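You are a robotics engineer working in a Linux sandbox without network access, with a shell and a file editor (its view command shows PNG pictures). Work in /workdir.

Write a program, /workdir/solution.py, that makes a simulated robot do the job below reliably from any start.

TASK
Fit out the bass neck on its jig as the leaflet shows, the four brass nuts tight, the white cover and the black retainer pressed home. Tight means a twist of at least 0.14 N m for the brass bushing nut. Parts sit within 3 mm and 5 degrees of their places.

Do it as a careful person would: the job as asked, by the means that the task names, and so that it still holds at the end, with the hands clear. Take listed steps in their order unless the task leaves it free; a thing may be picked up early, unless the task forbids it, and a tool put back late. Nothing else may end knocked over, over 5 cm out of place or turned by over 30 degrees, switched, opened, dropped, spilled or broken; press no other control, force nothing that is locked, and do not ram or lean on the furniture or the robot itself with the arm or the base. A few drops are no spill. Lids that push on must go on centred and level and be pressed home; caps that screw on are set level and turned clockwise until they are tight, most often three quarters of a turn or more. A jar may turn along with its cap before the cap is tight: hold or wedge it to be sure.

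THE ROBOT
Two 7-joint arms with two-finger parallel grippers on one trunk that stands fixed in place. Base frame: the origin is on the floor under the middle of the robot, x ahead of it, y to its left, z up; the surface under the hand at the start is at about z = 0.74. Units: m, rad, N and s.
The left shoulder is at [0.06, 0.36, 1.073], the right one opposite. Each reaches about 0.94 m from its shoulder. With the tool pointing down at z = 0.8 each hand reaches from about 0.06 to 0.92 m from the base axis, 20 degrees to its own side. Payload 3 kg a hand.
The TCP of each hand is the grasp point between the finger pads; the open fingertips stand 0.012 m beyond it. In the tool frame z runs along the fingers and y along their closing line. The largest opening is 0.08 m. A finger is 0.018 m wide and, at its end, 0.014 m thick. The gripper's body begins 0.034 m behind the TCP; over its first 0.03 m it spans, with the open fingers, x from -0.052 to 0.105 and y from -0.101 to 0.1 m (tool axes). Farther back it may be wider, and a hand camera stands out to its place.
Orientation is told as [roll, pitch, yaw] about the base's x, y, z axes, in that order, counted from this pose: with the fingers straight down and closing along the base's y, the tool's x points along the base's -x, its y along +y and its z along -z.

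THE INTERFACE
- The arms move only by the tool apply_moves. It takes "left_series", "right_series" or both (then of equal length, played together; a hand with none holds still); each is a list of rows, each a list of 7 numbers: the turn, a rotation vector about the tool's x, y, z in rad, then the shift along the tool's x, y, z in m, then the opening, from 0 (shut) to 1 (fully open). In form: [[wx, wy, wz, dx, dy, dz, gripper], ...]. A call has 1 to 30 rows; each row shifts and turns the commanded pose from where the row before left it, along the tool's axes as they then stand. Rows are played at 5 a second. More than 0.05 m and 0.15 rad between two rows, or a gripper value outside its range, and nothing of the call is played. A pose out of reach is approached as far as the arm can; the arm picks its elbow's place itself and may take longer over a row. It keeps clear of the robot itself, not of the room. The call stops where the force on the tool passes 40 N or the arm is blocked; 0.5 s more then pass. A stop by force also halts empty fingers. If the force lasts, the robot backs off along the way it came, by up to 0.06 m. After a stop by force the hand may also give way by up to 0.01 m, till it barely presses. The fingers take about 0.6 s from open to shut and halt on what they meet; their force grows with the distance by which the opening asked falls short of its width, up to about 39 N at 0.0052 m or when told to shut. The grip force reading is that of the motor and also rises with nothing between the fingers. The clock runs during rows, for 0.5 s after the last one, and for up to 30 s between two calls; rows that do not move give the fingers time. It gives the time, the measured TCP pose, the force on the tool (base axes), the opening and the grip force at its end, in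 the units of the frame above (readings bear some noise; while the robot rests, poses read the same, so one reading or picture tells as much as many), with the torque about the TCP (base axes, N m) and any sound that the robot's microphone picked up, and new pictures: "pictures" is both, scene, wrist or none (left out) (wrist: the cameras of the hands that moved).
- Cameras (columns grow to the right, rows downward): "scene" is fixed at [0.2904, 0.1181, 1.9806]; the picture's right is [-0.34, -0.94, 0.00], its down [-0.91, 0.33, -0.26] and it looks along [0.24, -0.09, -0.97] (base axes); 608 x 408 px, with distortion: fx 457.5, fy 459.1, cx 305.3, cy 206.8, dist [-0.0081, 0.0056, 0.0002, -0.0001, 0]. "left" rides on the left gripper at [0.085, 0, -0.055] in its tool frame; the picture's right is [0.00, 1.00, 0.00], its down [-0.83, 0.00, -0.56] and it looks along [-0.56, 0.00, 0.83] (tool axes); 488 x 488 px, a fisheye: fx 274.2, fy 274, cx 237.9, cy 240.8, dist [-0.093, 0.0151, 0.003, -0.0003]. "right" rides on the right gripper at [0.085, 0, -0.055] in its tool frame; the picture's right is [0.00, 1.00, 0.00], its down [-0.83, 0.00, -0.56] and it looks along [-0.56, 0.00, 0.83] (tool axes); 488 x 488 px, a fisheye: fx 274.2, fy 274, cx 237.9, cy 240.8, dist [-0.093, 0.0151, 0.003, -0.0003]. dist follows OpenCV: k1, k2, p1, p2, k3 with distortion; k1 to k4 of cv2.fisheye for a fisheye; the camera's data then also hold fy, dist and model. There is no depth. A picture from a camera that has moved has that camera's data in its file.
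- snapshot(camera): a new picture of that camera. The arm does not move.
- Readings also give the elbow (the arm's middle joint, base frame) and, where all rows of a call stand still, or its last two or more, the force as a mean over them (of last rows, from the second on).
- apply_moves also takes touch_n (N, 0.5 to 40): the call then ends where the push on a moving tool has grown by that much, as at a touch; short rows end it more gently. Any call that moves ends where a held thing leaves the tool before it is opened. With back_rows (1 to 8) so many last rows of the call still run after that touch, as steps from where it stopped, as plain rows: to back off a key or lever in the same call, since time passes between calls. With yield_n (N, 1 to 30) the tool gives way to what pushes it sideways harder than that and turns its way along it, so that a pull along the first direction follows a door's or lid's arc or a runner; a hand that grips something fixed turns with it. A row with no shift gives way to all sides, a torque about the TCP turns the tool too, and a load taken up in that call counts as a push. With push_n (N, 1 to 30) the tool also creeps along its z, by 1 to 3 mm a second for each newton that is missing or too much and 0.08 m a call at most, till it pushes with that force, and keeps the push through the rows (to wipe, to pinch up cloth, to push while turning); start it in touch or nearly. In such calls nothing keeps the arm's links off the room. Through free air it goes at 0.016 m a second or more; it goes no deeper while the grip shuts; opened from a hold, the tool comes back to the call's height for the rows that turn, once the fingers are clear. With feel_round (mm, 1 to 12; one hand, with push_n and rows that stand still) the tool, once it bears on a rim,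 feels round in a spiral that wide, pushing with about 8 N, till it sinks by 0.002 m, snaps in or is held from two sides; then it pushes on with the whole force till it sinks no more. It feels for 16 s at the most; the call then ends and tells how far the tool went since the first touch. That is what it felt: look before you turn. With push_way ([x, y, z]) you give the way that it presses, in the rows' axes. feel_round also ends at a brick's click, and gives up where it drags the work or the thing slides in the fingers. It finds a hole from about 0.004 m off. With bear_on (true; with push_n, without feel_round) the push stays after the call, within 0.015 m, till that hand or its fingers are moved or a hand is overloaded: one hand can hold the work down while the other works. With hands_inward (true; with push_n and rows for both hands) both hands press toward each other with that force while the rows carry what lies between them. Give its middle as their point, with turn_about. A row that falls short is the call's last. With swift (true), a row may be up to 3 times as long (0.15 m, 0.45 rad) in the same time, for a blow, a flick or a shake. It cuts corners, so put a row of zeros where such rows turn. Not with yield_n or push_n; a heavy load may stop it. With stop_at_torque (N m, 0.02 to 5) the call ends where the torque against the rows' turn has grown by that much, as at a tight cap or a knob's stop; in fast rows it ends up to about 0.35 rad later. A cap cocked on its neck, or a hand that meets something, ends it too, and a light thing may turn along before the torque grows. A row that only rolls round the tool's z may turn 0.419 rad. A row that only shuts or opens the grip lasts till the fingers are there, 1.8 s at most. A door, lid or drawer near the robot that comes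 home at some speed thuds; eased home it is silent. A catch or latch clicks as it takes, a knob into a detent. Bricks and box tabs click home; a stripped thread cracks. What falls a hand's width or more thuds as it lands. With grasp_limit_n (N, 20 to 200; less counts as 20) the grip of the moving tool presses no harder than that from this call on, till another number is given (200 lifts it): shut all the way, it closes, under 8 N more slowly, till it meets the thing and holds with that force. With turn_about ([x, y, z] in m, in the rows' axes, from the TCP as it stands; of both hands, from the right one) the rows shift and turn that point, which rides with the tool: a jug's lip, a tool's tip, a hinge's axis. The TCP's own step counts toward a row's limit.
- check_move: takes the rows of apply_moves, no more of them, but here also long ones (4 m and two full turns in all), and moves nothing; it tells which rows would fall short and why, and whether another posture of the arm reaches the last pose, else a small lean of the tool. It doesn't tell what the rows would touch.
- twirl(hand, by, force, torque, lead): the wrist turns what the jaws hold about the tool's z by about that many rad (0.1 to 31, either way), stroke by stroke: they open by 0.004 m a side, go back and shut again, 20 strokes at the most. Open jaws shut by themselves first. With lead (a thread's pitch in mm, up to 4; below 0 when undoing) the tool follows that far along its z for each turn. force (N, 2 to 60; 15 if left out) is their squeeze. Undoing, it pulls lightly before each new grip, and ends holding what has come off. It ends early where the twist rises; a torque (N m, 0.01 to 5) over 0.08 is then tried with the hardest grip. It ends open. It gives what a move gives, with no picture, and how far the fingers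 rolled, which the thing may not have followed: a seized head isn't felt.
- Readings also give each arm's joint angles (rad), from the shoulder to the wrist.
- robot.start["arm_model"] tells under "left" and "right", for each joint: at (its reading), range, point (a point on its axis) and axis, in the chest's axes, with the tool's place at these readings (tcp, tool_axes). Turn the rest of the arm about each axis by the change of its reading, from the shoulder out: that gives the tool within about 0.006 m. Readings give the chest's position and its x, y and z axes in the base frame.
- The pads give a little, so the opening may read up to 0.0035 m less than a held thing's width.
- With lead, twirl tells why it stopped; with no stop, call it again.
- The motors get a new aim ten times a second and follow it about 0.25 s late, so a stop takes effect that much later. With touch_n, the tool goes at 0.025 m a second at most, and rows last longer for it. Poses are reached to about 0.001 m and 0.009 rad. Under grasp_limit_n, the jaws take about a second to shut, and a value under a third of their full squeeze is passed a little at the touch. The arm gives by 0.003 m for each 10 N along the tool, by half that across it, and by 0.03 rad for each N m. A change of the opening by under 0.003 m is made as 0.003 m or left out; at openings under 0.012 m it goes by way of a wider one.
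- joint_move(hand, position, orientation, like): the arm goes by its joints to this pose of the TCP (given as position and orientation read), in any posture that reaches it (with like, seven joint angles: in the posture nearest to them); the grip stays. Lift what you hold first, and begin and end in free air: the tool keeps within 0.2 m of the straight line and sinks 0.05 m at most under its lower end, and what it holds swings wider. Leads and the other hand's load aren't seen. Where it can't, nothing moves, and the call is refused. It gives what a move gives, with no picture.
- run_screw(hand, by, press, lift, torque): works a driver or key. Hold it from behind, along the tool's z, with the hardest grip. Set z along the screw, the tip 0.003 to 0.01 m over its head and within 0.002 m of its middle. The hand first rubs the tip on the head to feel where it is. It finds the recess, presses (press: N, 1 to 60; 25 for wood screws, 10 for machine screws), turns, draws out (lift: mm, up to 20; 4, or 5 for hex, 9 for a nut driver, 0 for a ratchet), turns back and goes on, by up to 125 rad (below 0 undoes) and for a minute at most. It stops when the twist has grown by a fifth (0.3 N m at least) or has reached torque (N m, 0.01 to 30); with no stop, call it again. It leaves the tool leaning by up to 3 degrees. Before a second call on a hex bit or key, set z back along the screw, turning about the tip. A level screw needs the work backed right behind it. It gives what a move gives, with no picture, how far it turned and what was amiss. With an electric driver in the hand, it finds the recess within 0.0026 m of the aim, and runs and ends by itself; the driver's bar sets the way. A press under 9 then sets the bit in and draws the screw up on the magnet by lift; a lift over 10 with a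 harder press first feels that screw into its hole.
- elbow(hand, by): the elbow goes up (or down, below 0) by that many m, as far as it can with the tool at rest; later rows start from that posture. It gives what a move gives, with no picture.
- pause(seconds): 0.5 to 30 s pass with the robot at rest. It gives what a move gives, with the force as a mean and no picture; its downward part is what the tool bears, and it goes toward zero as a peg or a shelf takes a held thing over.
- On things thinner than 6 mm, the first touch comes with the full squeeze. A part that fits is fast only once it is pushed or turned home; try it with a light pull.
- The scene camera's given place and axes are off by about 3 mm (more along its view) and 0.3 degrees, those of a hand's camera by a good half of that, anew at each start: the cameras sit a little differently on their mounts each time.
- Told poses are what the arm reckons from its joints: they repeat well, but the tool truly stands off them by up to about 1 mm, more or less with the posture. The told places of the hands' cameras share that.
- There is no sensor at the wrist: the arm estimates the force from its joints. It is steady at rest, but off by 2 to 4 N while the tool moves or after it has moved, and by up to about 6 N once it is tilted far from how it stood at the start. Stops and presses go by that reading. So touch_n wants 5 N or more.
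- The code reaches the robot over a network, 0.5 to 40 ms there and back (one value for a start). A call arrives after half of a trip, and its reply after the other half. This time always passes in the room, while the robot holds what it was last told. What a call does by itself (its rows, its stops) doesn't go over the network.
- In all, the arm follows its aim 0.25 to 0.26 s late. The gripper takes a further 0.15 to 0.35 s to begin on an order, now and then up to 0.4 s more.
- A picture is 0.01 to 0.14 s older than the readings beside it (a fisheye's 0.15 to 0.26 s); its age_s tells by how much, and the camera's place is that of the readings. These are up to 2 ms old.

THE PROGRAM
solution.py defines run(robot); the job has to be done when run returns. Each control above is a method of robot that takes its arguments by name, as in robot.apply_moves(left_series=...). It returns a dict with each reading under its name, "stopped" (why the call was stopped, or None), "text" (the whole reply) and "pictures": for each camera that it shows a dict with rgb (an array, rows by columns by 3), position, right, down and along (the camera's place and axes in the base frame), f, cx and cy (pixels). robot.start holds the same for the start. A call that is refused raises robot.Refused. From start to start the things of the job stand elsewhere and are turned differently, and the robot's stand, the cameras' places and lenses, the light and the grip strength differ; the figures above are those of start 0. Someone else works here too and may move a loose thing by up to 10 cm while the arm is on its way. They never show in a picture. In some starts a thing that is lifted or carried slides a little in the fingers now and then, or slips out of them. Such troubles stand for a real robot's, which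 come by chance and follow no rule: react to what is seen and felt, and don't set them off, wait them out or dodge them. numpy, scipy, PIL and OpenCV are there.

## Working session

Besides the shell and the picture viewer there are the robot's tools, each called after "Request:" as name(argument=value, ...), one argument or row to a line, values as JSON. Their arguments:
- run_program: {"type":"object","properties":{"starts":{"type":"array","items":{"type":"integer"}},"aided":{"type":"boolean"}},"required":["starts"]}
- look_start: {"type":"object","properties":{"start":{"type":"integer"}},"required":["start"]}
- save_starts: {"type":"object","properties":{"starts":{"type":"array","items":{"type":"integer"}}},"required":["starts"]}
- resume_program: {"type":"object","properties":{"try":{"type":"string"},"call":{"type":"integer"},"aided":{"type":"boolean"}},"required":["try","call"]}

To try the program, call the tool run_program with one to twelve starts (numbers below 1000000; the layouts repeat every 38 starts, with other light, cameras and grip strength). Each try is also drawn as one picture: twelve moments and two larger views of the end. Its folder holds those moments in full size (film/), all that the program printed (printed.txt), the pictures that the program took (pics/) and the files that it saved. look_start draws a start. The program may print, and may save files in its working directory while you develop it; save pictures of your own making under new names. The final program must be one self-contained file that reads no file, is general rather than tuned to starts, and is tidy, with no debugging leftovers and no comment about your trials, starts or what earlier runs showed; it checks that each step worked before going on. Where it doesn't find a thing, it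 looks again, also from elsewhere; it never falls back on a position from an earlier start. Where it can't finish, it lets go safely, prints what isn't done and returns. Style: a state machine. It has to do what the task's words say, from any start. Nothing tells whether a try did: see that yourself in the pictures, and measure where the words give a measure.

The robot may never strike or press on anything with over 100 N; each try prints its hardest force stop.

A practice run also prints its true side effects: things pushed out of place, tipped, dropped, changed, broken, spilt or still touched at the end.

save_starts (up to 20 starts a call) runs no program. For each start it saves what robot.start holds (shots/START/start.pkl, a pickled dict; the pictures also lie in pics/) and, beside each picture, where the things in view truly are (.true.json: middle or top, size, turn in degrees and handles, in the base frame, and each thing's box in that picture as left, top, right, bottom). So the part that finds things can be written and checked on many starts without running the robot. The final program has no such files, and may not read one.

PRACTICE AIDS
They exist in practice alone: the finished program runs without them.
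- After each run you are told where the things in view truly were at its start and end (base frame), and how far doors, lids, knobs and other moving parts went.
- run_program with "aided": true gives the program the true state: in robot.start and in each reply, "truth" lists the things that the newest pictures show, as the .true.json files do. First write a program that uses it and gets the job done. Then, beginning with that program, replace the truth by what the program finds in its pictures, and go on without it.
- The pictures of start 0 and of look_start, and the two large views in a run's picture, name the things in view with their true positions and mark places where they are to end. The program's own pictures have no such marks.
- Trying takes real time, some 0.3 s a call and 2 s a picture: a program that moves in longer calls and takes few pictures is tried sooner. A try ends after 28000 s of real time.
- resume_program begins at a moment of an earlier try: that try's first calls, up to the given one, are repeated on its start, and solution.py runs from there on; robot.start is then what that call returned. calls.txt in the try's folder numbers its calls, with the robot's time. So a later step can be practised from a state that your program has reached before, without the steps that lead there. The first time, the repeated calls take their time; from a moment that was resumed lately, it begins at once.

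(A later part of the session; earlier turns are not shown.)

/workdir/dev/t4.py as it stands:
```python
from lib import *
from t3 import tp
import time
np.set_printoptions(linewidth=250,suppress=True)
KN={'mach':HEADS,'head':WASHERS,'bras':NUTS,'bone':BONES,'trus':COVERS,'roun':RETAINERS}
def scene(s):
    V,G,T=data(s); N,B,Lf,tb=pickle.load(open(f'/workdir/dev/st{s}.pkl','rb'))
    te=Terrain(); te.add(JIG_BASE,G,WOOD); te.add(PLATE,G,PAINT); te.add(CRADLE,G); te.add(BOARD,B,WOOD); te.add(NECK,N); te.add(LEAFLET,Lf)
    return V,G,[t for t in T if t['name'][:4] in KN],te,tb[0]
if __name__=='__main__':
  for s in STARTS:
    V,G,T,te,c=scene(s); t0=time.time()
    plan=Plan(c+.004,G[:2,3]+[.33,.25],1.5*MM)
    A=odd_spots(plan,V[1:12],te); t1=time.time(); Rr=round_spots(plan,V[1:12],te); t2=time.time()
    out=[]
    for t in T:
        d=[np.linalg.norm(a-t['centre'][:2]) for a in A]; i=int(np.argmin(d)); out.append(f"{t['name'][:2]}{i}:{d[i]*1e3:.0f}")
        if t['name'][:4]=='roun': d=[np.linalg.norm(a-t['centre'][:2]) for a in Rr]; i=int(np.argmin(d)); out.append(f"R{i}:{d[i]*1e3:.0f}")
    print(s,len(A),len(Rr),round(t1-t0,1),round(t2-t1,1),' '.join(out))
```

```bash
cd /workdir && ls && wc -l src/*.py && cat dev/build.sh && python3 dev/names.py | grep -v "unused local"; cat dev/t5.py
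```

```text
__pycache__
dev
pics
runs
shots
solution.py
src
src_019
start0
view
   181 src/a_geometry.py
    44 src/b_models.py
   195 src/c_camera.py
   196 src/d_hand.py
   190 src/e_scene.py
   286 src/f_finder.py
   210 src/g_planner.py
   277 src/h_bench.py
   634 src/i_skills.py
   153 src/j_job.py
  2366 total
#!/bin/bash
# build.sh [dev files...] -> solution.py
cd /workdir; cat src/*.py > solution.py
if [ $# -gt 0 ]; then cat dev/harness.py >> solution.py; for f in "$@"; do cat dev/$f >> solution.py; done; fi
python3 -m py_compile solution.py && wc -l solution.py
unused globals ['run']
foreign attrs ['CORNER', 'Counter', 'IntEnum', 'Refused', 'SIZE', 'T', '_replace', 'all', 'any', 'append', 'apply_moves', 'argmax', 'argmin', 'as_matrix', 'as_rotvec', 'astype', 'cholesky', 'contextmanager', 'copy', 'cost', 'default_rng', 'depths', 'feel', 'filled', 'firmness', 'fitting', 'force', 'get', 'inv', 'items', 'join', 'joint_move', 'least_squares', 'lower', 'masked_array', 'max', 'mean', 'median', 'min', 'namedtuple', 'norm', 'normal', 'outer', 'penalty', 'pick', 'put', 'ravel', 'release', 'remove', 'replace', 'reshape', 'round', 'score', 'seat', 'shift', 'size', 'solve', 'sort', 'spot', 'start', 'sum', 'support', 'take', 'tolist', 'transpose', 'uniform', 'values', 'x', 'yaws']
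unused defs ['run']
long lines 19
from t4 import *
import lib
def work(s):
    V,G,T,te,c=scene(s); S=V[1:12]; t0=time.time()
    plan=Plan(c+.008,G[:2,3]+[.33,.25],1.5*MM)
    F=find_parts({K:K.count for K in KINDS},plan,S,te,{}); out=f'== {s} {time.time()-t0:.0f}s'; ims=[]; pickle.dump([(f.kind.name,f.place) for f in F],open(f'parts{s}.pkl','wb'))
    for K in KINDS:
        out+=f'\n {K.name[:5]}'
        for f in F:
            if f is None: out+=' |'; continue
            if f.kind is not K: continue
            m=middle_of(K,f.place); j=int(np.argmin([np.linalg.norm(m-t['centre']) for t in T])); d=np.linalg.norm(m-T[j]['centre'])
            ok=KN[T[j]['name'][:4]] is K and d<.005; dt=abs(math.degrees(tilt_of(f.place))-T[j]['tilt'])
            out+=f" {f.score:.2f}"+('' if is_level(f.place) else '~')+('' if ok else f"X{T[j]['name'][:2]}{d*1e3:.0f}")+(f'(tilt {dt:.0f})' if ok and dt>3 else '')
            if ok and K in(BONES,COVERS,RETAINERS): g=identify(K,m,V[12:],te); out+=f"[{g.score:.2f} {abs(math.degrees(tilt_of(g.place))-T[j]['tilt']):.0f}]" if g.score else '[none]'
            if K is BONES: out+=f' groove {groove_depth(f.place,best_pictures(S,m,te,4)):.2f}'
            if not ok and f.score>.42: ims.append(zoom((best_pictures(S,m,te,1)+nearest(S,m,1))[0],m,.04,200,[(K.shape,f.place)]))
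    return out.replace('\n',';'),ims
if __name__=='__main__':
    import multiprocessing as mp
    cv2.setNumThreads(1); ims=[]
    with mp.Pool(2) as p:
        for r,i in p.imap(work,[int(a) for a in sys.argv[1:]] or STARTS): print(r,flush=True); ims+=i
    if ims: show(ims[:42],7)
```

```bash
cd /workdir && cat src/f_finder.py
```

```text
# ---------------------------------------------------------------- finding the loose parts

def spread_directions(count):
    height, angle = 1 - (2 * np.arange(count) + 1) / count, np.arange(count) * math.pi * (3 - math.sqrt(5))
    return np.c_[np.sqrt(1 - height ** 2) * np.cos(angle), np.sqrt(1 - height ** 2) * np.sin(angle), height]


SIGHT_LINES = spread_directions(300)
LEANS = [turn(angle * np.array([math.cos(way), math.sin(way), 0])) for angle, count in ((0.3, 8), (0.6, 12))
         for way in np.arange(count) * 2 * math.pi / count]


class Kind:
    """A sort of loose part.

    rests are its directions that may point up when it lies still, period is the turn about its axis (degrees) after
    which it looks the same, lightness and warmth are the ranges of its tones.
    """

    def __init__(self, name, shape, count, rests, period, lightness, warmth):
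        self.name, self.shape, self.count, self.period = name, shape, count, period
        self.rests, self.lightness, self.warmth = unit(np.array(rests, float)), lightness, warmth
        self.filling = shape.filling(150)

    def outlines(self):
        """For each line of sight, an even choice of the edge points that show."""
        seen = [self.shape.seen_from(self.shape.middle + 0.2 * way) for way in SIGHT_LINES]
        return np.array([index[np.linspace(0, len(index) - 1, 48).astype(int)] for index in seen])

    @functools.cache
    def attitudes(self, leaning):
        """The axes that the part may have on level ground, or also leaning on something."""
        found = []
        for up in self.rests:
            axial = abs(up[2]) > 0.99
            for yaw in np.radians(np.arange(0, self.period if axial else 360, 10)):
                axes = turn(UP * yaw) @ turn_onto(up, UP)
                found += [axes] + [lean @ axes for lean in LEANS if leaning and axial]
        return np.array(found)

    def any_attitudes(self):
        """An even choice of all the axes that the part can have."""
        tilts = np.radians(range(0, 181, 10))
        ups = spread_directions(100) if self.period > 10 else np.c_[np.sin(tilts), 0 * tilts, np.cos(tilts)]
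        return np.array([turn(UP * yaw) @ turn_onto(up, UP) for up in ups for yaw in np.radians(range(0, 360, 15))])

    def rests_level(self, place):
        """Whether the part's pose is one that it may have on level ground."""
        return bool(np.abs(np.abs(self.rests[:, 2]) - abs(place[2, 2])).min() < 1e-4)


HEADS = Kind("machine head", MACHINE_HEAD, 4, [UP, (0, 1, -0.22), (0, -1, -0.22), (1, 0, -0.19), (-0.62, 0, -0.78)], 360,
             (0.1, 1.1), (-0.15, 0.28))
WASHERS = Kind("washer", WASHER, 4, [UP], 10, (0.1, 1.3), (-0.15, 0.45))
NUTS = Kind("brass nut", NUT, 4, [UP, (1, 0, 0)], 60, (-0.8, 1.5), (0.5, 1.5))
BONES = Kind("bone nut", BONE, 1, [UP, (0, 1, 0)], 180, (0.4, 1.6), (0.0, 0.35))
RETAINERS = Kind("retainer", RETAINER, 1, [UP, -UP, (0.89, 0, 0.455)], 10, (-1.2, 0.35), (-0.15, 0.3))
COVERS = Kind("cover", COVER, 1, [UP, -UP, (0, 0.6, 1), (0, -0.6, 1)], 360, (0.4, 1.7), (-0.1, 0.3))
KINDS = (HEADS, COVERS, BONES, NUTS, WASHERS, RETAINERS)

Sighting = collections.namedtuple("Sighting", "kind place score")
SURE, LIKELY = 0.62, 0.42


def peaks(plan, values, least):
    """The places where the values are highest for 12 mm around, the highest first."""
    top = (values > least) & (values >= cv2.dilate(values, plan.disc(12 * MM)))
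    return list(plan.flat[top][np.argsort(-values[top])])


def odd_spots(plan, pictures, terrain):
    """Places whose tones differ from those of the surface that should lie there."""
    level, surface = terrain.at(plan.flat), terrain.surface[terrain.cells(plan.flat)]
    even = cv2.morphologyEx(level, cv2.MORPH_GRADIENT, plan.disc(2 * MM)) < 1 * MM
    total, weights = np.zeros((2,) + level.shape, np.float32)
    for picture in pictures:
        tones, weight = plan.tones(picture, level, terrain)
        for sort in range(CLUTTER):
            mask = (weight > 0) & even & (surface == sort)
            if mask.sum() > 100:
                rest = (tones - np.median(tones[mask], 0)) / [0.3, 0.12, 0.06]
                for width in (25 * MM, 12 * MM):
                    plain = mask / (1 + (rest ** 2).sum(2)) ** 2
                    sums = cv2.GaussianBlur(np.dstack([rest * plain[..., None], plain]).astype(np.float32), (0, 0), width / plan.cell)
                    rest -= sums[..., :3] / (sums[..., 3:] + 0.02)
                total += mask * weight * np.minimum(np.linalg.norm(rest, axis=2), 2.5)
                weights += mask * weight
    total, weights = (cv2.GaussianBlur(one, (0, 0), 4 * MM / plan.cell) for one in (total, weights))
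    return peaks(plan, total / (weights + 0.15), 0.5)


def round_spots(plan, pictures, terrain):
    """Places above which a faint circle like the head of a standing retainer shows."""
    size = round(12 * MM / plan.cell)
    x, y = np.mgrid[-size:size + 1, -size:size + 1] * plan.cell
    ring = np.exp(-((np.hypot(x, y) - 9.4 * MM) / (0.7 * plan.cell)) ** 2)
    kernels = [ring * wave(2 * np.arctan2(y, x)) / ring.sum() for wave in (np.cos, np.sin)]
    found = []
    for level in (TABLE, BOARD_TOP):
        total, weights = 0, 0
        for picture in pictures:
            tones, weight = plan.tones(picture, level + 19.5 * MM, terrain)
            along, across = np.gradient(tones[..., 0])
            trust = cv2.erode(weight.astype(np.float32), np.ones((3, 3))) / (along ** 2 + across ** 2 + 0.025 ** 2)
            for wave, kernel in zip((along ** 2 - across ** 2, 2 * along * across), kernels):
                total = total + cv2.filter2D(wave * trust, -1, kernel)
            weights = weights + cv2.filter2D(weight, -1, ring / ring.sum())
        there = (np.abs(terrain.at(plan.flat) - level) < 2 * MM) & (terrain.surface[terrain.cells(plan.flat)] != CLUTTER)
        found.append(there * total / (weights + 0.5))
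    return peaks(plan, np.max(found, 0).astype(np.float32), 0.1)


def levels_near(terrain, spot, radius):
    """The heights of the surfaces round the spot, the widest first."""
    around = terrain.at(spot[:2] + radius * np.mgrid[-1:1:9j, -1:1:9j].reshape(2, -1).T)
    levels, counts = np.unique(around.round(4), return_counts=True)
    return levels[np.argsort(-counts)]


def slid(kind, middles, axes, span, pictures):
    """Slides the part sideways, in each attitude, to where its edges lie best on those of the pictures: scores, middles."""
    shape, steps = kind.shape, np.arange(-span, span + MM, max(2 * MM, span / 10))
    offsets = np.array([(x, y, 0) for x in steps for y in steps])
    score, amid = np.zeros((len(axes), len(offsets))), np.median(middles, 0)
    for picture in pictures:
        index = kind.outlines[(np.einsum("oji,oj->oi", axes, picture.eye - middles) @ SIGHT_LINES.T).argmax(1)]
        points = (shape.points[index] - shape.middle) @ axes.transpose(0, 2, 1) + middles[:, None]
        pixels = picture.project(points)
        along = picture.project(points + 0.1 * MM * shape.ways[index] @ axes.transpose(0, 2, 1)) - pixels
        normal = np.rint(np.arctan2(along[..., 1], along[..., 0]) * 8 / math.pi + 4).astype(int) % 8
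        _, rows, columns = picture.edge_maps.shape
        cells = (normal * rows * columns + np.rint(pixels) @ [1, columns]).astype(np.int32)
        shifts = (np.rint(picture.project(amid + offsets) - picture.project(amid)) @ [1, columns]).astype(np.int32)
        for column in cells.T:
            score += picture.edge_maps.take(column[:, None] + shifts, mode="clip")
    return score.max(1) / (len(pictures) * kind.outlines.shape[1]), middles + offsets[score.argmax(1)]


def guesses(kind, spot, pictures, terrain, anyhow):
    """Poses near the spot at which the part's edges would lie well on those of the pictures, the best first.

    With anyhow the part may have any attitude, and the best of a coarse choice are varied to find better ones.
    """
    shape, found, chance = kind.shape, [], np.random.default_rng(0)
    levels = levels_near(terrain, spot, 1.3 * shape.radius)
    in_pocket = kind is HEADS and np.isclose(levels_near(terrain, spot, 15 * MM), POCKET_FLOOR).any()
    levels = [POCKET_FLOOR, PLATE_TOP] if in_pocket else levels
    for level in levels[:2]:
        axes = kind.any_attitudes if anyhow else kind.attitudes(in_pocket if kind is HEADS else len(levels) > 1)
        middles = np.r_[spot[:2], level] - ((shape.corners - shape.middle) @ axes[:, 2].T).min(0)[:, None] * UP
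        scores, middles = slid(kind, middles, axes, np.clip(0.75 * shape.radius, 12 * MM, 30 * MM), pictures)
        for spread, count in ((0.12, 80), (0.06, 30)) if anyhow else ():
            best = np.repeat(np.argsort(-scores)[:count], 25)
            axes = turn(chance.normal(0, spread, (len(best), 3))) @ axes[best]
            scores, middles = slid(kind, middles[best] + chance.normal(0, 20 * MM * spread, (len(best), 1)) * UP, axes, 4 * MM, pictures)
        found += zip(scores, middles, axes)
    found.sort(key=lambda one: -one[0])
    return [pose(middle - one @ shape.middle, one) for score, middle, one in found[:300] if score > max(0.18, 0.75 * found[0][0])]


def floors_round(points, terrain, margin):
    return np.array([terrain.under(points + [x, y, 0]) for x in (-margin, margin) for y in (-margin, margin)])


def sunk(kind, place, terrain):
    """How deep the part would reach into what lies under it."""
    points = apply(place, kind.shape.points)
    return (floors_round(points, terrain, 2.5 * MM).min(0) - points[:, 2]).max()


def overhang(kind, place, terrain):
    """How far the part's weight would lie beyond the points at which it touches what lies under it."""
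    points = apply(place, kind.shape.points)
    touching = points[points[:, 2] < floors_round(points, terrain, 1.5 * MM).max(0) + 2.5 * MM]
    return ((touching - apply(place, kind.filling).mean(0))[:, :2] @ disc(2, sides=12).T).min(0, initial=1).max()


def middle_of(kind, place):
    return apply(place, kind.shape.middle)


def is_level(place):
    return bool(abs(place[2, 2]) > 0.9999)


def tones_on(kind, place, pictures):
    """The tones that the pictures have where the part would be."""
    points = apply(place, kind.filling)
    return np.vstack([picture.sample(picture.project(points), picture.tones)[picture.shows(points)] for picture in pictures])


def tones_fit(kind, place, pictures):
    """Whether the part's own tones show at that place. No part is pink like the headstock or green like the plate."""
    tones = tones_on(kind, place, pictures)
    if len(tones) < 10:
        return False
    (dim, bright), (_, warmth, greenness) = np.percentile(tones[:, 0], (40, 85)), np.median(tones, 0)
    if not -0.08 < greenness < (0.25 if kind is NUTS else 0.075):
        return False
    return bright > kind.lightness[0] and dim < kind.lightness[1] and kind.warmth[0] < warmth < kind.warmth[1]


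def groove_depth(place, pictures):
    """How much darker the places of the bone nut's grooves are than the rest of that face; middling if it is hidden."""
    points = apply(place, np.array([[(x + beside, 0, 11.2) for x in (-15, -5, 5, 15)] for beside in (0, -2.5, 2.5)]) * MM)
    facing = [picture for picture in pictures if unit(picture.eye - place[:3, 3]) @ place[:3, 2] > 0.25]
    light = [picture.sample(picture.project(points), picture.tones)[..., 0] for picture in facing]
    return np.mean([np.median(one[1:].mean(0) - one[0]) for one in light]) if light else 0.07


def refine(kind, guess, pictures, terrain, level):
    """The sighting that a guess leads to, with the part kept on level ground at its height or left free."""
    loose = slack(2.5, 0.1, 0, 6) if level else slack(2.5, 1.5, 8, 8)
    place = fit(kind.shape, guess, pictures, loose, (5, 3, 2, 2) + (2, 1.5) * (not level), terrain).place
    checks = [fit(kind.shape, place, [picture], slack(0.2, 0.2), (1.5,), terrain) for picture in pictures]
    whole = [len(kind.shape.seen_from(apply(inverse(place), picture.eye))) for picture in pictures]
    weights = np.minimum([one.count for one in checks] / np.maximum(0.7 * np.array(whole), 40), 1)
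    score = (weights @ [one.support for one in checks] + 0.1) / (weights.sum() + 0.4) - 0.05 * (not level)
    score -= 0.06 * max(sunk(kind, place, terrain) / MM - 2.5, 0) + 0.04 * np.clip(overhang(kind, place, terrain) / MM - 1, 0, 3)
    return Sighting(kind, place, score * tones_fit(kind, place, pictures))


def best_pictures(pictures, spot, terrain, count):
    """Those of the pictures that show the surroundings of the spot best."""
    points = np.r_[spot[:2], 0] + np.array([[0, 0, 0], [1, 1, 0], [1, -1, 0], [-1, 1, 0], [-1, -1, 0]]) * 8 * MM
    points[:, 2] = terrain.at(points) + 8 * MM
    ranked = []
    for picture in pictures:
        shown = (picture.shows(points) & ~terrain.hides(points, picture.eye)).mean()
        way = picture.eye - points[0]
        if shown > 0.5 and np.linalg.norm(way) < 0.5:
            ranked.append((np.linalg.norm(way) / shown / unit(way)[2] ** 0.5, picture))
    return [picture for _, picture in sorted(ranked, key=lambda pair: pair[0])[:count]]


def identify(kind, spot, pictures, terrain, thorough):
    """The best sighting of such a part near the spot; its score is 0 where there is none. If thorough, in any attitude."""
    views, found = best_pictures(pictures, spot, terrain, 4), [Sighting(kind, None, 0.0)]
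    for anyhow in (False, True)[:bool(views) + (views and thorough or 0)]:
        tried = {True: [], False: []}
        for guess in guesses(kind, spot, views, terrain, anyhow) if max(one.score for one in found) < SURE else []:
            resting, uneven = kind.rests_level(guess), len(levels_near(terrain, middle_of(kind, guess), kind.shape.radius)) > 1
            for level in [True] * resting + [False] * (uneven or not resting):
                if len(tried[level]) < 3 - level and all(gap(guess, other)[1] > 0.4 for other in tried[level]):
                    if sunk(kind, guess, terrain) < 5 * MM:
                        tried[level].append(guess)
                        found += [refine(kind, guess, views, terrain, level)] if tones_fit(kind, guess, views) else []
    best = max(found, key=lambda one: one.score)
    if kind is BONES and best.score > 0:
        rolled = best.place @ pose([0, 0, 11.2 * MM], turn([math.pi, 0, 0]))
        return best._replace(place=max(best.place, rolled, key=lambda place: groove_depth(place, views)))
    return best


def find_parts(wanted, plan, pictures, terrain, last_seen, thorough):
    """Sightings of the wanted numbers of parts, on that part of the bench or where such a part was last seen.

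    At so many of the oddest spots as thorough tells, parts are looked for in any attitude.
    """
    spots, found, terrain = odd_spots(plan, pictures, terrain)[:45], [], copy.deepcopy(terrain)

    def taken(points):
        return terrain.surface[terrain.cells(points)] == CLUTTER

    def accept(one, least):
        if one.score > least and sunk(one.kind, one.place, terrain) < 5 * MM:
            points = apply(one.place, one.kind.filling)
            if np.mean(taken(points) & ~terrain.is_roofed(points)) < 0.2:
                found.append(one)
                terrain.add(one.kind.shape, one.place)

    for kind in filter(wanted.get, KINDS):
        enough, sightings = len(found) + wanted[kind], []
        circles = round_spots(plan, pictures, terrain)[:8] if kind is RETAINERS else []
        for spot, closely in [(spot, False) for spot in last_seen.get(kind, []) + circles + spots] + [(spot, True) for spot in spots[:thorough]]:
            if len(found) < enough and not taken(spot):
                sightings.append(identify(kind, spot, pictures, terrain, closely))
                accept(sightings[-1], SURE)
        for one in sorted(sightings, key=lambda one: -one.score):
            if len(found) < enough:
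                accept(one, LIKELY)
    return found
```

```bash
cd /workdir && sed -n 1,330p src/i_skills.py
```

```text
# ---------------------------------------------------------------- looking about

# The heights (mm) above their final places at which parts may stand in their seats.
HEIGHTS = {WASHERS: (0, 2), NUTS: (0, 3, 6), RETAINERS: (0, 2), COVERS: (0.5, 2)}


def calibration_views(hand, spot):
    views = ((0, 0.3, 0.17), (-1.57, 0.2, 0.15), (-2.6, 0, 0.17), (1.2, 0.2, 0.15), (0, -0.1, 0.15))
    return [camera_on(spot, distance, yaw * hand.sign, pitch) for yaw, pitch, distance in views]


def beside(place):
    """The pose, shifted a little to each of six sides."""
    return [shifted(place, np.r_[offset, 0] * MM) for offset in disc(9, sides=6)]


def survey_views(spot):
    views = ((-0.1, 0.05, 0), (-0.1, -0.15, 0), (-0.1, -0.35, 0), (0.12, -0.35, 1.6), (0.12, -0.17, 2.6), (0.1, 0.03, 2.6))
    return [camera_on(np.r_[spot[:2] + [x, y], TABLE], 0.26, yaw, 0.35) for x, y, yaw in views]


class Scout:
    """Moves the hands about above the bench and keeps what is known of it up to date.

    doubt is the spot to look at if the step in hand fails.
    """

    def __init__(self, rig):
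        self.rig, self.bench, self.doubt = rig, None, None

    def travel(self, hand, target, room=None, load=NO_LOAD):
        """Takes the hand and the points of its load over everything to the target. A cramped arm starts afresh."""
        room, speed = room or Room(self.bench.terrain()), 0.15 if len(load) else 0.24
        arrived = hand.follow(room.route(hand, target, load), speed)
        if not arrived and not self.rig.reading["stopped"] and (np.abs(load) < 0.1).all():
            hand.follow(room.route(hand, hand.parking, load), speed)
            if hand.pose[2, 3] > 0.95:
                hand.unwind()
                arrived = hand.follow(room.route(hand, target, load), speed)
        if not arrived:
            raise Trouble(f"the {hand.side} hand did not get to where it should")

    def park(self, hand, room=None):
        if not hand.is_parked:
            self.travel(hand, hand.parking, room)

    def use(self, hand):
        """Gets the other hand out of this one's way."""
        self.park(self.rig.other(hand))
        return hand

    def pictures_from(self, hand, tools, room):
        """Pictures from these poses, each drawn in toward the robot as far as reach and room demand."""
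        pictures, hand.opening = [], 0.08
        for tool in tools:
            nearer = np.array([hand.drawn_in(tool, by) for by in np.arange(0, 0.3, 0.005)])
            good = (hand.spare_reach(nearer) > 20 * MM) & (room.in_free_air(nearer, 0.08) > 0)
            if good.any():
                self.travel(hand, nearer[good.argmax()], room)
                pictures.append(hand.look())
        return pictures

    def look_at(self, spot, distance, count):
        """Pictures of the spot from so many sides, by the hand that gets there best."""
        room = Room(self.bench.terrain())
        views = {hand: room.viewpoints(hand, spot, distance, count) for hand in self.rig.hands}
        hand = min(views, key=lambda hand: views[hand][0] + count * hand.is_parked)
        return self.pictures_from(self.use(hand), views[hand][1], room)

    def overview(self, attempt):
        """A picture of each hand from high above, at each attempt from somewhere else."""
        self.rig.go({hand: pose([0.5, 0.125 + 0.275 * hand.sign + 0.03 * attempt, 1.1], pointing(0, 0.15 - 0.1 * attempt))
                     for hand in self.rig.hands})
        return [hand.look() for hand in self.rig.hands]

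    def survey(self, attempt):
        """Finds the jig, sets both cameras right by its plate, and finds everything else."""
        overview = self.overview(attempt)
        rough = spot_plate(overview[:1])
        if rough is None:
            raise Trouble("the jig is not in sight")
        self.bench = bench = Bench(rough, find_leaflet(overview, rough))
        room, plates = Room(bench.terrain()), []
        for hand in (self.rig.left, self.rig.right):
            pictures = self.pictures_from(self.use(hand), calibration_views(hand, rough[:3, 3]), room)
            found = calibrate(pictures, rough)
            if found is None:
                raise Trouble("the jig's plate does not show clearly")
            bench.jig, hand.mount = found
            plates.append(bench.jig[:3, 3])
        if np.linalg.norm(plates[1] - plates[0]) > 3.5 * MM:
            raise Trouble("the two cameras disagree about the jig's place")
        self.rig.left.offset += plates[1] - plates[0]
        overview[0].place = overview[0].told @ hand.mount
        wide = overview[:1] + self.pictures_from(hand, survey_views(bench.jig[:3, 3]), room)
        pictures += wide[1:]
        bench.leaflet, bench.corner = find_leaflet(wide, bench.jig), find_table_corner(wide, bench.jig)
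        bench.board, neck = find_board(pictures, bench.jig), find_neck(overview[:1] + pictures)
        if bench.board is None or neck is None:
            raise Trouble("the neck or the parts board is not in sight")
        bench.neck = Part(NECKS, neck)
        self.find_missing(pictures, Plan(bench.corner + 8 * MM, bench.jig[:2, 3] + [0.33, 0.25], 1.5 * MM))

    def examine(self, part, pictures):
        """Books the loose part anew from close up, or strikes it off; the new pictures join the others."""
        close = self.look_at(part.middle, 0.15, 2 + (part.kind is BONES))
        self.bench.strike_off(part)
        terrain = self.bench.terrain()
        seen = identify(part.kind, part.middle, close + best_pictures(pictures, part.middle, terrain, 1), terrain, True)
        pictures += close
        if seen.score > LIKELY:
            self.bench.enter(Part(part.kind, seen.place))

    def find_missing(self, pictures, plan, thorough=0):
        """Books the missing parts that the pictures show; doubtful or leaning ones get a closer look."""
        for _ in range(3):
            terrain = self.bench.terrain()
            for part in self.bench.passed_over:
                terrain.add(part.kind.shape, part.place)
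            found = find_parts(self.bench.missing(), plan, pictures, terrain, self.bench.last_seen, thorough)
            parts = [Part(seen.kind, seen.place) for seen in found]
            self.bench.loose += parts
            expected = self.bench.missing()
            for seen, part in zip(found, parts):
                if seen.score < SURE or seen.kind is BONES or not is_level(seen.place):
                    self.examine(part, pictures)
            if self.bench.missing() == expected:
                break

    def seen_in(self, seat, pictures, guesses=()):
        """The part that the pictures show lying as it should in the seat, or None."""
        kind, place, terrain = seat.kind, self.bench.place_of(seat), self.bench.terrain(seat.part)
        views = best_pictures(pictures, place[:3, 3], terrain, 3)
        guesses = [*guesses] + [shifted(place, UP * height * MM) @ likeness for height in HEIGHTS.get(kind, (0,))
                                for likeness in likenesses(kind)[:4 if kind is NUTS else 1]]
        loose = slack(1.2, 0.5 * len(views), 1.5, 4 * (kind.period > 10))
        fits = [fit(kind.shape, guess, views, loose, (4, 3, 2, 1.5), terrain) for guess in guesses]
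        askew = [pose(place[:3, 3] + UP * 2.5 * MM, lean @ place[:3, :3]) for lean in LEANS[:8] if kind is HEADS]
        fits += [fit(kind.shape, guess, views, slack(2, 1.5, 6, 4), (5, 3, 2, 2, 1.5), terrain) for guess in askew]
        fits.sort(key=lambda one: -one.support)
        for seen in fits:
            part, least = Part(kind, seen.place), max(0.46 if kind is HEADS else 0.4, fits[0].support - 0.06)
            if seen.support > least and self.bench.sits_in(part, seat) and tones_fit(kind, seen.place, views):
                return part
        return None

    def confirm(self, seat, pictures, guesses=()):
        """Makes sure that a part lies in the seat, from these pictures or else from new ones."""
        self.doubt = self.bench.place_of(seat)[:3, 3]
        seat.part = self.seen_in(seat, pictures, guesses) or self.seen_in(seat, self.look_at(self.doubt, 0.15, 2), guesses)
        if not seat.part:
            seat.fastened, self.bench.last_seen[seat.kind] = False, [middle_of(seat.kind, self.bench.place_of(seat))]
            raise Trouble(f"the {seat.kind.name} does not lie in its seat as it should")

    def anchor(self, pictures):
        """Corrects the place of the neck on the jig, if it is there, from pictures taken from several sides."""
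        neck = self.bench.neck
        if self.bench.is_done(NECKS):
            place = best_fit(HEAD, [neck.place], pictures, slack(2, 0.3, 0.2, 0.5), 0.4)
            neck.place = neck.place if place is None else place

    def review(self, kinds, along=0):
        """Looks the headstock's place over from three sides, so many mm along it, and the seats of these kinds."""
        pictures = self.look_at(apply(self.bench.jig, [along * MM, 0, HEAD_TOP - PLATE_TOP]), 0.16, 3)
        self.anchor(pictures)
        for seat in self.bench.seats:
            if seat.kind in kinds:
                self.confirm(seat, pictures, [seat.part.place])

    def follow_board(self, pictures):
        """Finds the parts board anew if the pictures show it. If it has been shifted, the parts on it have gone along."""
        bench, middle = self.bench, self.bench.board[:3, 3]
        views = [picture for picture in nearest(pictures, middle, 3) if np.linalg.norm(picture.eye - middle) < 0.38]
        if len(views) > 1:
            place = best_fit(BOARD, [bench.board], views, slack(6, 0, 0, 3), 0.45)
            place = find_board(pictures + self.look_at(middle, 0.25, 3), bench.jig) if place is None else place
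            if place is not None and np.abs(apply(place, BOARD.corners) - apply(bench.board, BOARD.corners)).max() > 2 * MM:
                bench.shift_board(place)

    def search_near(self, spot):
        """Takes stock round the spot: of the parts that should lie there, the seat that is due and the missing parts."""
        bench, middle = self.bench, np.r_[np.maximum(spot[:2], self.bench.corner + 60 * MM), TABLE + 20 * MM]
        pictures = self.look_at(middle, 0.22, 3)
        self.follow_board(pictures)
        for part in [part for part in bench.loose if np.abs(part.middle - middle)[:2].max() < 0.15]:
            terrain = bench.terrain(part)
            views = best_pictures(pictures, part.middle, terrain, 3)
            if views:
                seen, *rivals = (refine(part.kind, guess, views, terrain, part.kind.rests_level(part.place))
                                 for guess in [part.place] + beside(part.place))
                if seen.score < max(LIKELY, *(rival.score - 0.06 for rival in rivals)) or gap(seen.place, part.place)[0] > 2.5 * MM:
                    bench.strike_off(part)
                elif np.linalg.norm((part.middle - spot)[:2]) < 5 * MM:
                    self.examine(part, pictures)
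        due = next((seat for seat in bench.seats if not seat.part), None)
        if due and due.kind in bench.missing() and np.linalg.norm((bench.place_of(due)[:3, 3] - middle)[:2]) < 0.1:
            due.part = self.seen_in(due, pictures)
        self.find_missing(pictures, bench.around(middle, 0.16), 5)

    def search_for(self, kind):
        """Looks where such a part was last seen and then over the whole table, patch by patch, till one turns up."""
        bench, lacking = self.bench, self.bench.missing()[kind]
        patches = [bench.jig[:3, 3] + [x, y, 0] for y in (-0.15, -0.38, 0.08, 0.3, 0.52) for x in (-0.13, 0.1)]
        for last in bench.last_seen.get(kind, []):
            patches = [last] + sorted(patches, key=lambda spot: np.linalg.norm(spot - last))
        for spot in patches:
            self.search_near(spot)
            if bench.missing().get(kind, 0) < lacking:
                return
        bench.failures, bench.passed_over = [], []
        raise Trouble(f"a {kind.name} is nowhere to be seen")

    def search_for_neck(self):
        neck = self.bench.neck
        place = find_neck(self.look_at(neck.place[:3, 3], 0.25, 2))
        place = find_neck(self.overview(0)) if place is None else place
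        if place is None:
            raise Trouble("the neck is not in sight")
        neck.place = place
        place = best_fit(HEAD, [place], self.look_at(place[:3, 3], 0.16, 2), slack(4, 4, 2, 2), 0.35)
        neck.place = neck.place if place is None else place


# ---------------------------------------------------------------- handling parts

HOVER, LANDING, NUT_FLATS = 42 * MM, 11 * MM, 19 * MM


def backed_off(tool, by):
    return tool @ pose([0, 0, -by])


# How a part may have moved in the fingers: not at all, across them, along them, or swinging. For each the shifts along the
# tool's x and z (mm) and the turns about its y (degrees) to try, and how far a fit may then go in these three.
SLIPS = [([(0, 0, 0)], (0.6, 0.3, 1)),
         ([(x, 0, 0) for x in (-6, -4, -2, 2, 4, 6)], (1.5, 0.3, 1)),
         ([(0, z, 0) for z in (-3, 2, 4, 7, 10)], (0.5, 1.5, 1)),
         ([(0, 0, angle) for angle in (-30, -18, -7, 7, 18, 30)], (0.6, 0.6, 6))]


class Load:
    """A part in a hand; held is its pose in the tool's frame, width its width there, origin where it was picked up."""

    def __init__(self, hand, part, held, width):
        self.hand, self.part, self.held, self.width = hand, part, held, width
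        self.squeezed, self.origin = hand.width, part.place

    @property
    def grip(self):
        return Grip(inverse(self.held), self.width, 0, True)

    def is_there(self):
        return self.hand.width > max(self.squeezed - 3.5 * MM, 0.5 * self.squeezed)

    def tool_for(self, place, above=0.0):
        return shifted(place, UP * above) @ inverse(self.held)

    def correct(self, picture):
        """Corrects the pose in the hand from a picture of that hand. The fewer edges show, the clearer a slip has to be."""
        kind, view = self.part.kind, [picture.from_tool()]
        points = apply(self.held, kind.shape.points)
        pinched = (np.abs(points[:, 0]) < 9 * MM) & (np.abs(points[:, 2] - 2 * MM) < 10 * MM)
        pivot = points[pinched].sum(0) / max(pinched.sum(), 1)
        yaws, found = (0, -0.12, 0.12, -0.25, 0.25) if kind.period > 10 else (0,), []
        for steps, (across, along, swing) in SLIPS:
            loose = np.r_[np.array([across, 0.3, along]) * MM, np.radians([0.7, swing, 2 * (kind.period > 10)])]
            for (x, z, angle), yaw in itertools.product(steps, yaws):
                shift = np.array([x, 0, z]) * MM
                guess = pose(pivot + shift, turn([0, math.radians(angle), 0])) @ pose(-pivot) @ self.held @ pose(yaw=yaw)
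                found.append((fit(kind.shape, guess, view, loose, (3, 2, 1.5, 1.5), pivot=pivot + shift), x == z == angle == 0))
        expected = max(found[0][0].count, 15)
        scores = [seen.support * min(seen.count / expected, 1) + still * (0.03 + 3 / expected) for seen, still in found]
        self.held = found[np.argmax(scores)][0].place


class Handler(Scout):
    """Picks parts up, passes them on, drags them and sets them down. failed holds the tool's poses that did not serve."""

    def __init__(self, rig):
        super().__init__(rig)
        self.load, self.failed = None, []

    @contextlib.contextmanager
    def trying(self, tool):
        try:
            yield
        except Trouble:
            self.failed.append(tool)
            raise

    def check_hold(self):
        if not self.load.is_there():
            raise Trouble(f"the {self.load.part.kind.name} has slipped out of the fingers")

    def carry(self, target):
        load = self.load
        try:
            self.travel(load.hand, target, Room(self.bench.terrain(load.part)), apply(load.held, load.part.kind.shape.points[::3]))
        finally:
            self.check_hold()

    def hover_over(self, hand, part, relative):
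        """Brings the hand over a pose that is given in the part's frame."""
        self.doubt = part.middle
        with self.trying(part.place @ relative):
            self.travel(hand, shifted(backed_off(part.place @ relative, 15 * MM), UP * 30 * MM))

    def make_sure_of(self, part, picture):
        """Corrects the place of a part that should lie under the hand."""
        loose, terrain = slack(2, 0.1, 0, 4) if part.kind.rests_level(part.place) else slack(1, 0.5, 2, 3), self.bench.terrain(part)
        seen, *rivals = (fit(part.kind.shape, guess, [picture], loose, (6, 4, 3, 2, 1.5), terrain)
                         for guess in [part.place] + beside(part.place))
        least = max([0.3] + [rival.support - 0.08 for rival in rivals if rival.count > 0.8 * seen.count and gap(rival.place, seen.place)[0] > MM])
        if seen.count > 15 and (seen.support < least or gap(seen.place, part.place)[0] > 4 * MM):
            raise Trouble(f"the {part.kind.name} is not where it was")
        part.place = seen.place

    def grasp(self, hand, part, grip):
        """Shuts the fingers on the part that lies between them, but not as far as the block on which a washer lies.

        Fingers that rub on the bench may be stopped on their way. A nut may turn its flats to them.
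        """
        miss = (inverse(hand.pose) @ part.place @ grip.tool)[:3, 3] * [1, 0, 1]
        for _ in range(3):
            if hand.set_opening(grip.width - 7 * MM if part.kind is WASHERS else 0):
                break
        least = NUT_FLATS if part.kind is NUTS else grip.width
        if not least - 3.4 * MM < hand.width < grip.width + 1.5 * MM:
```

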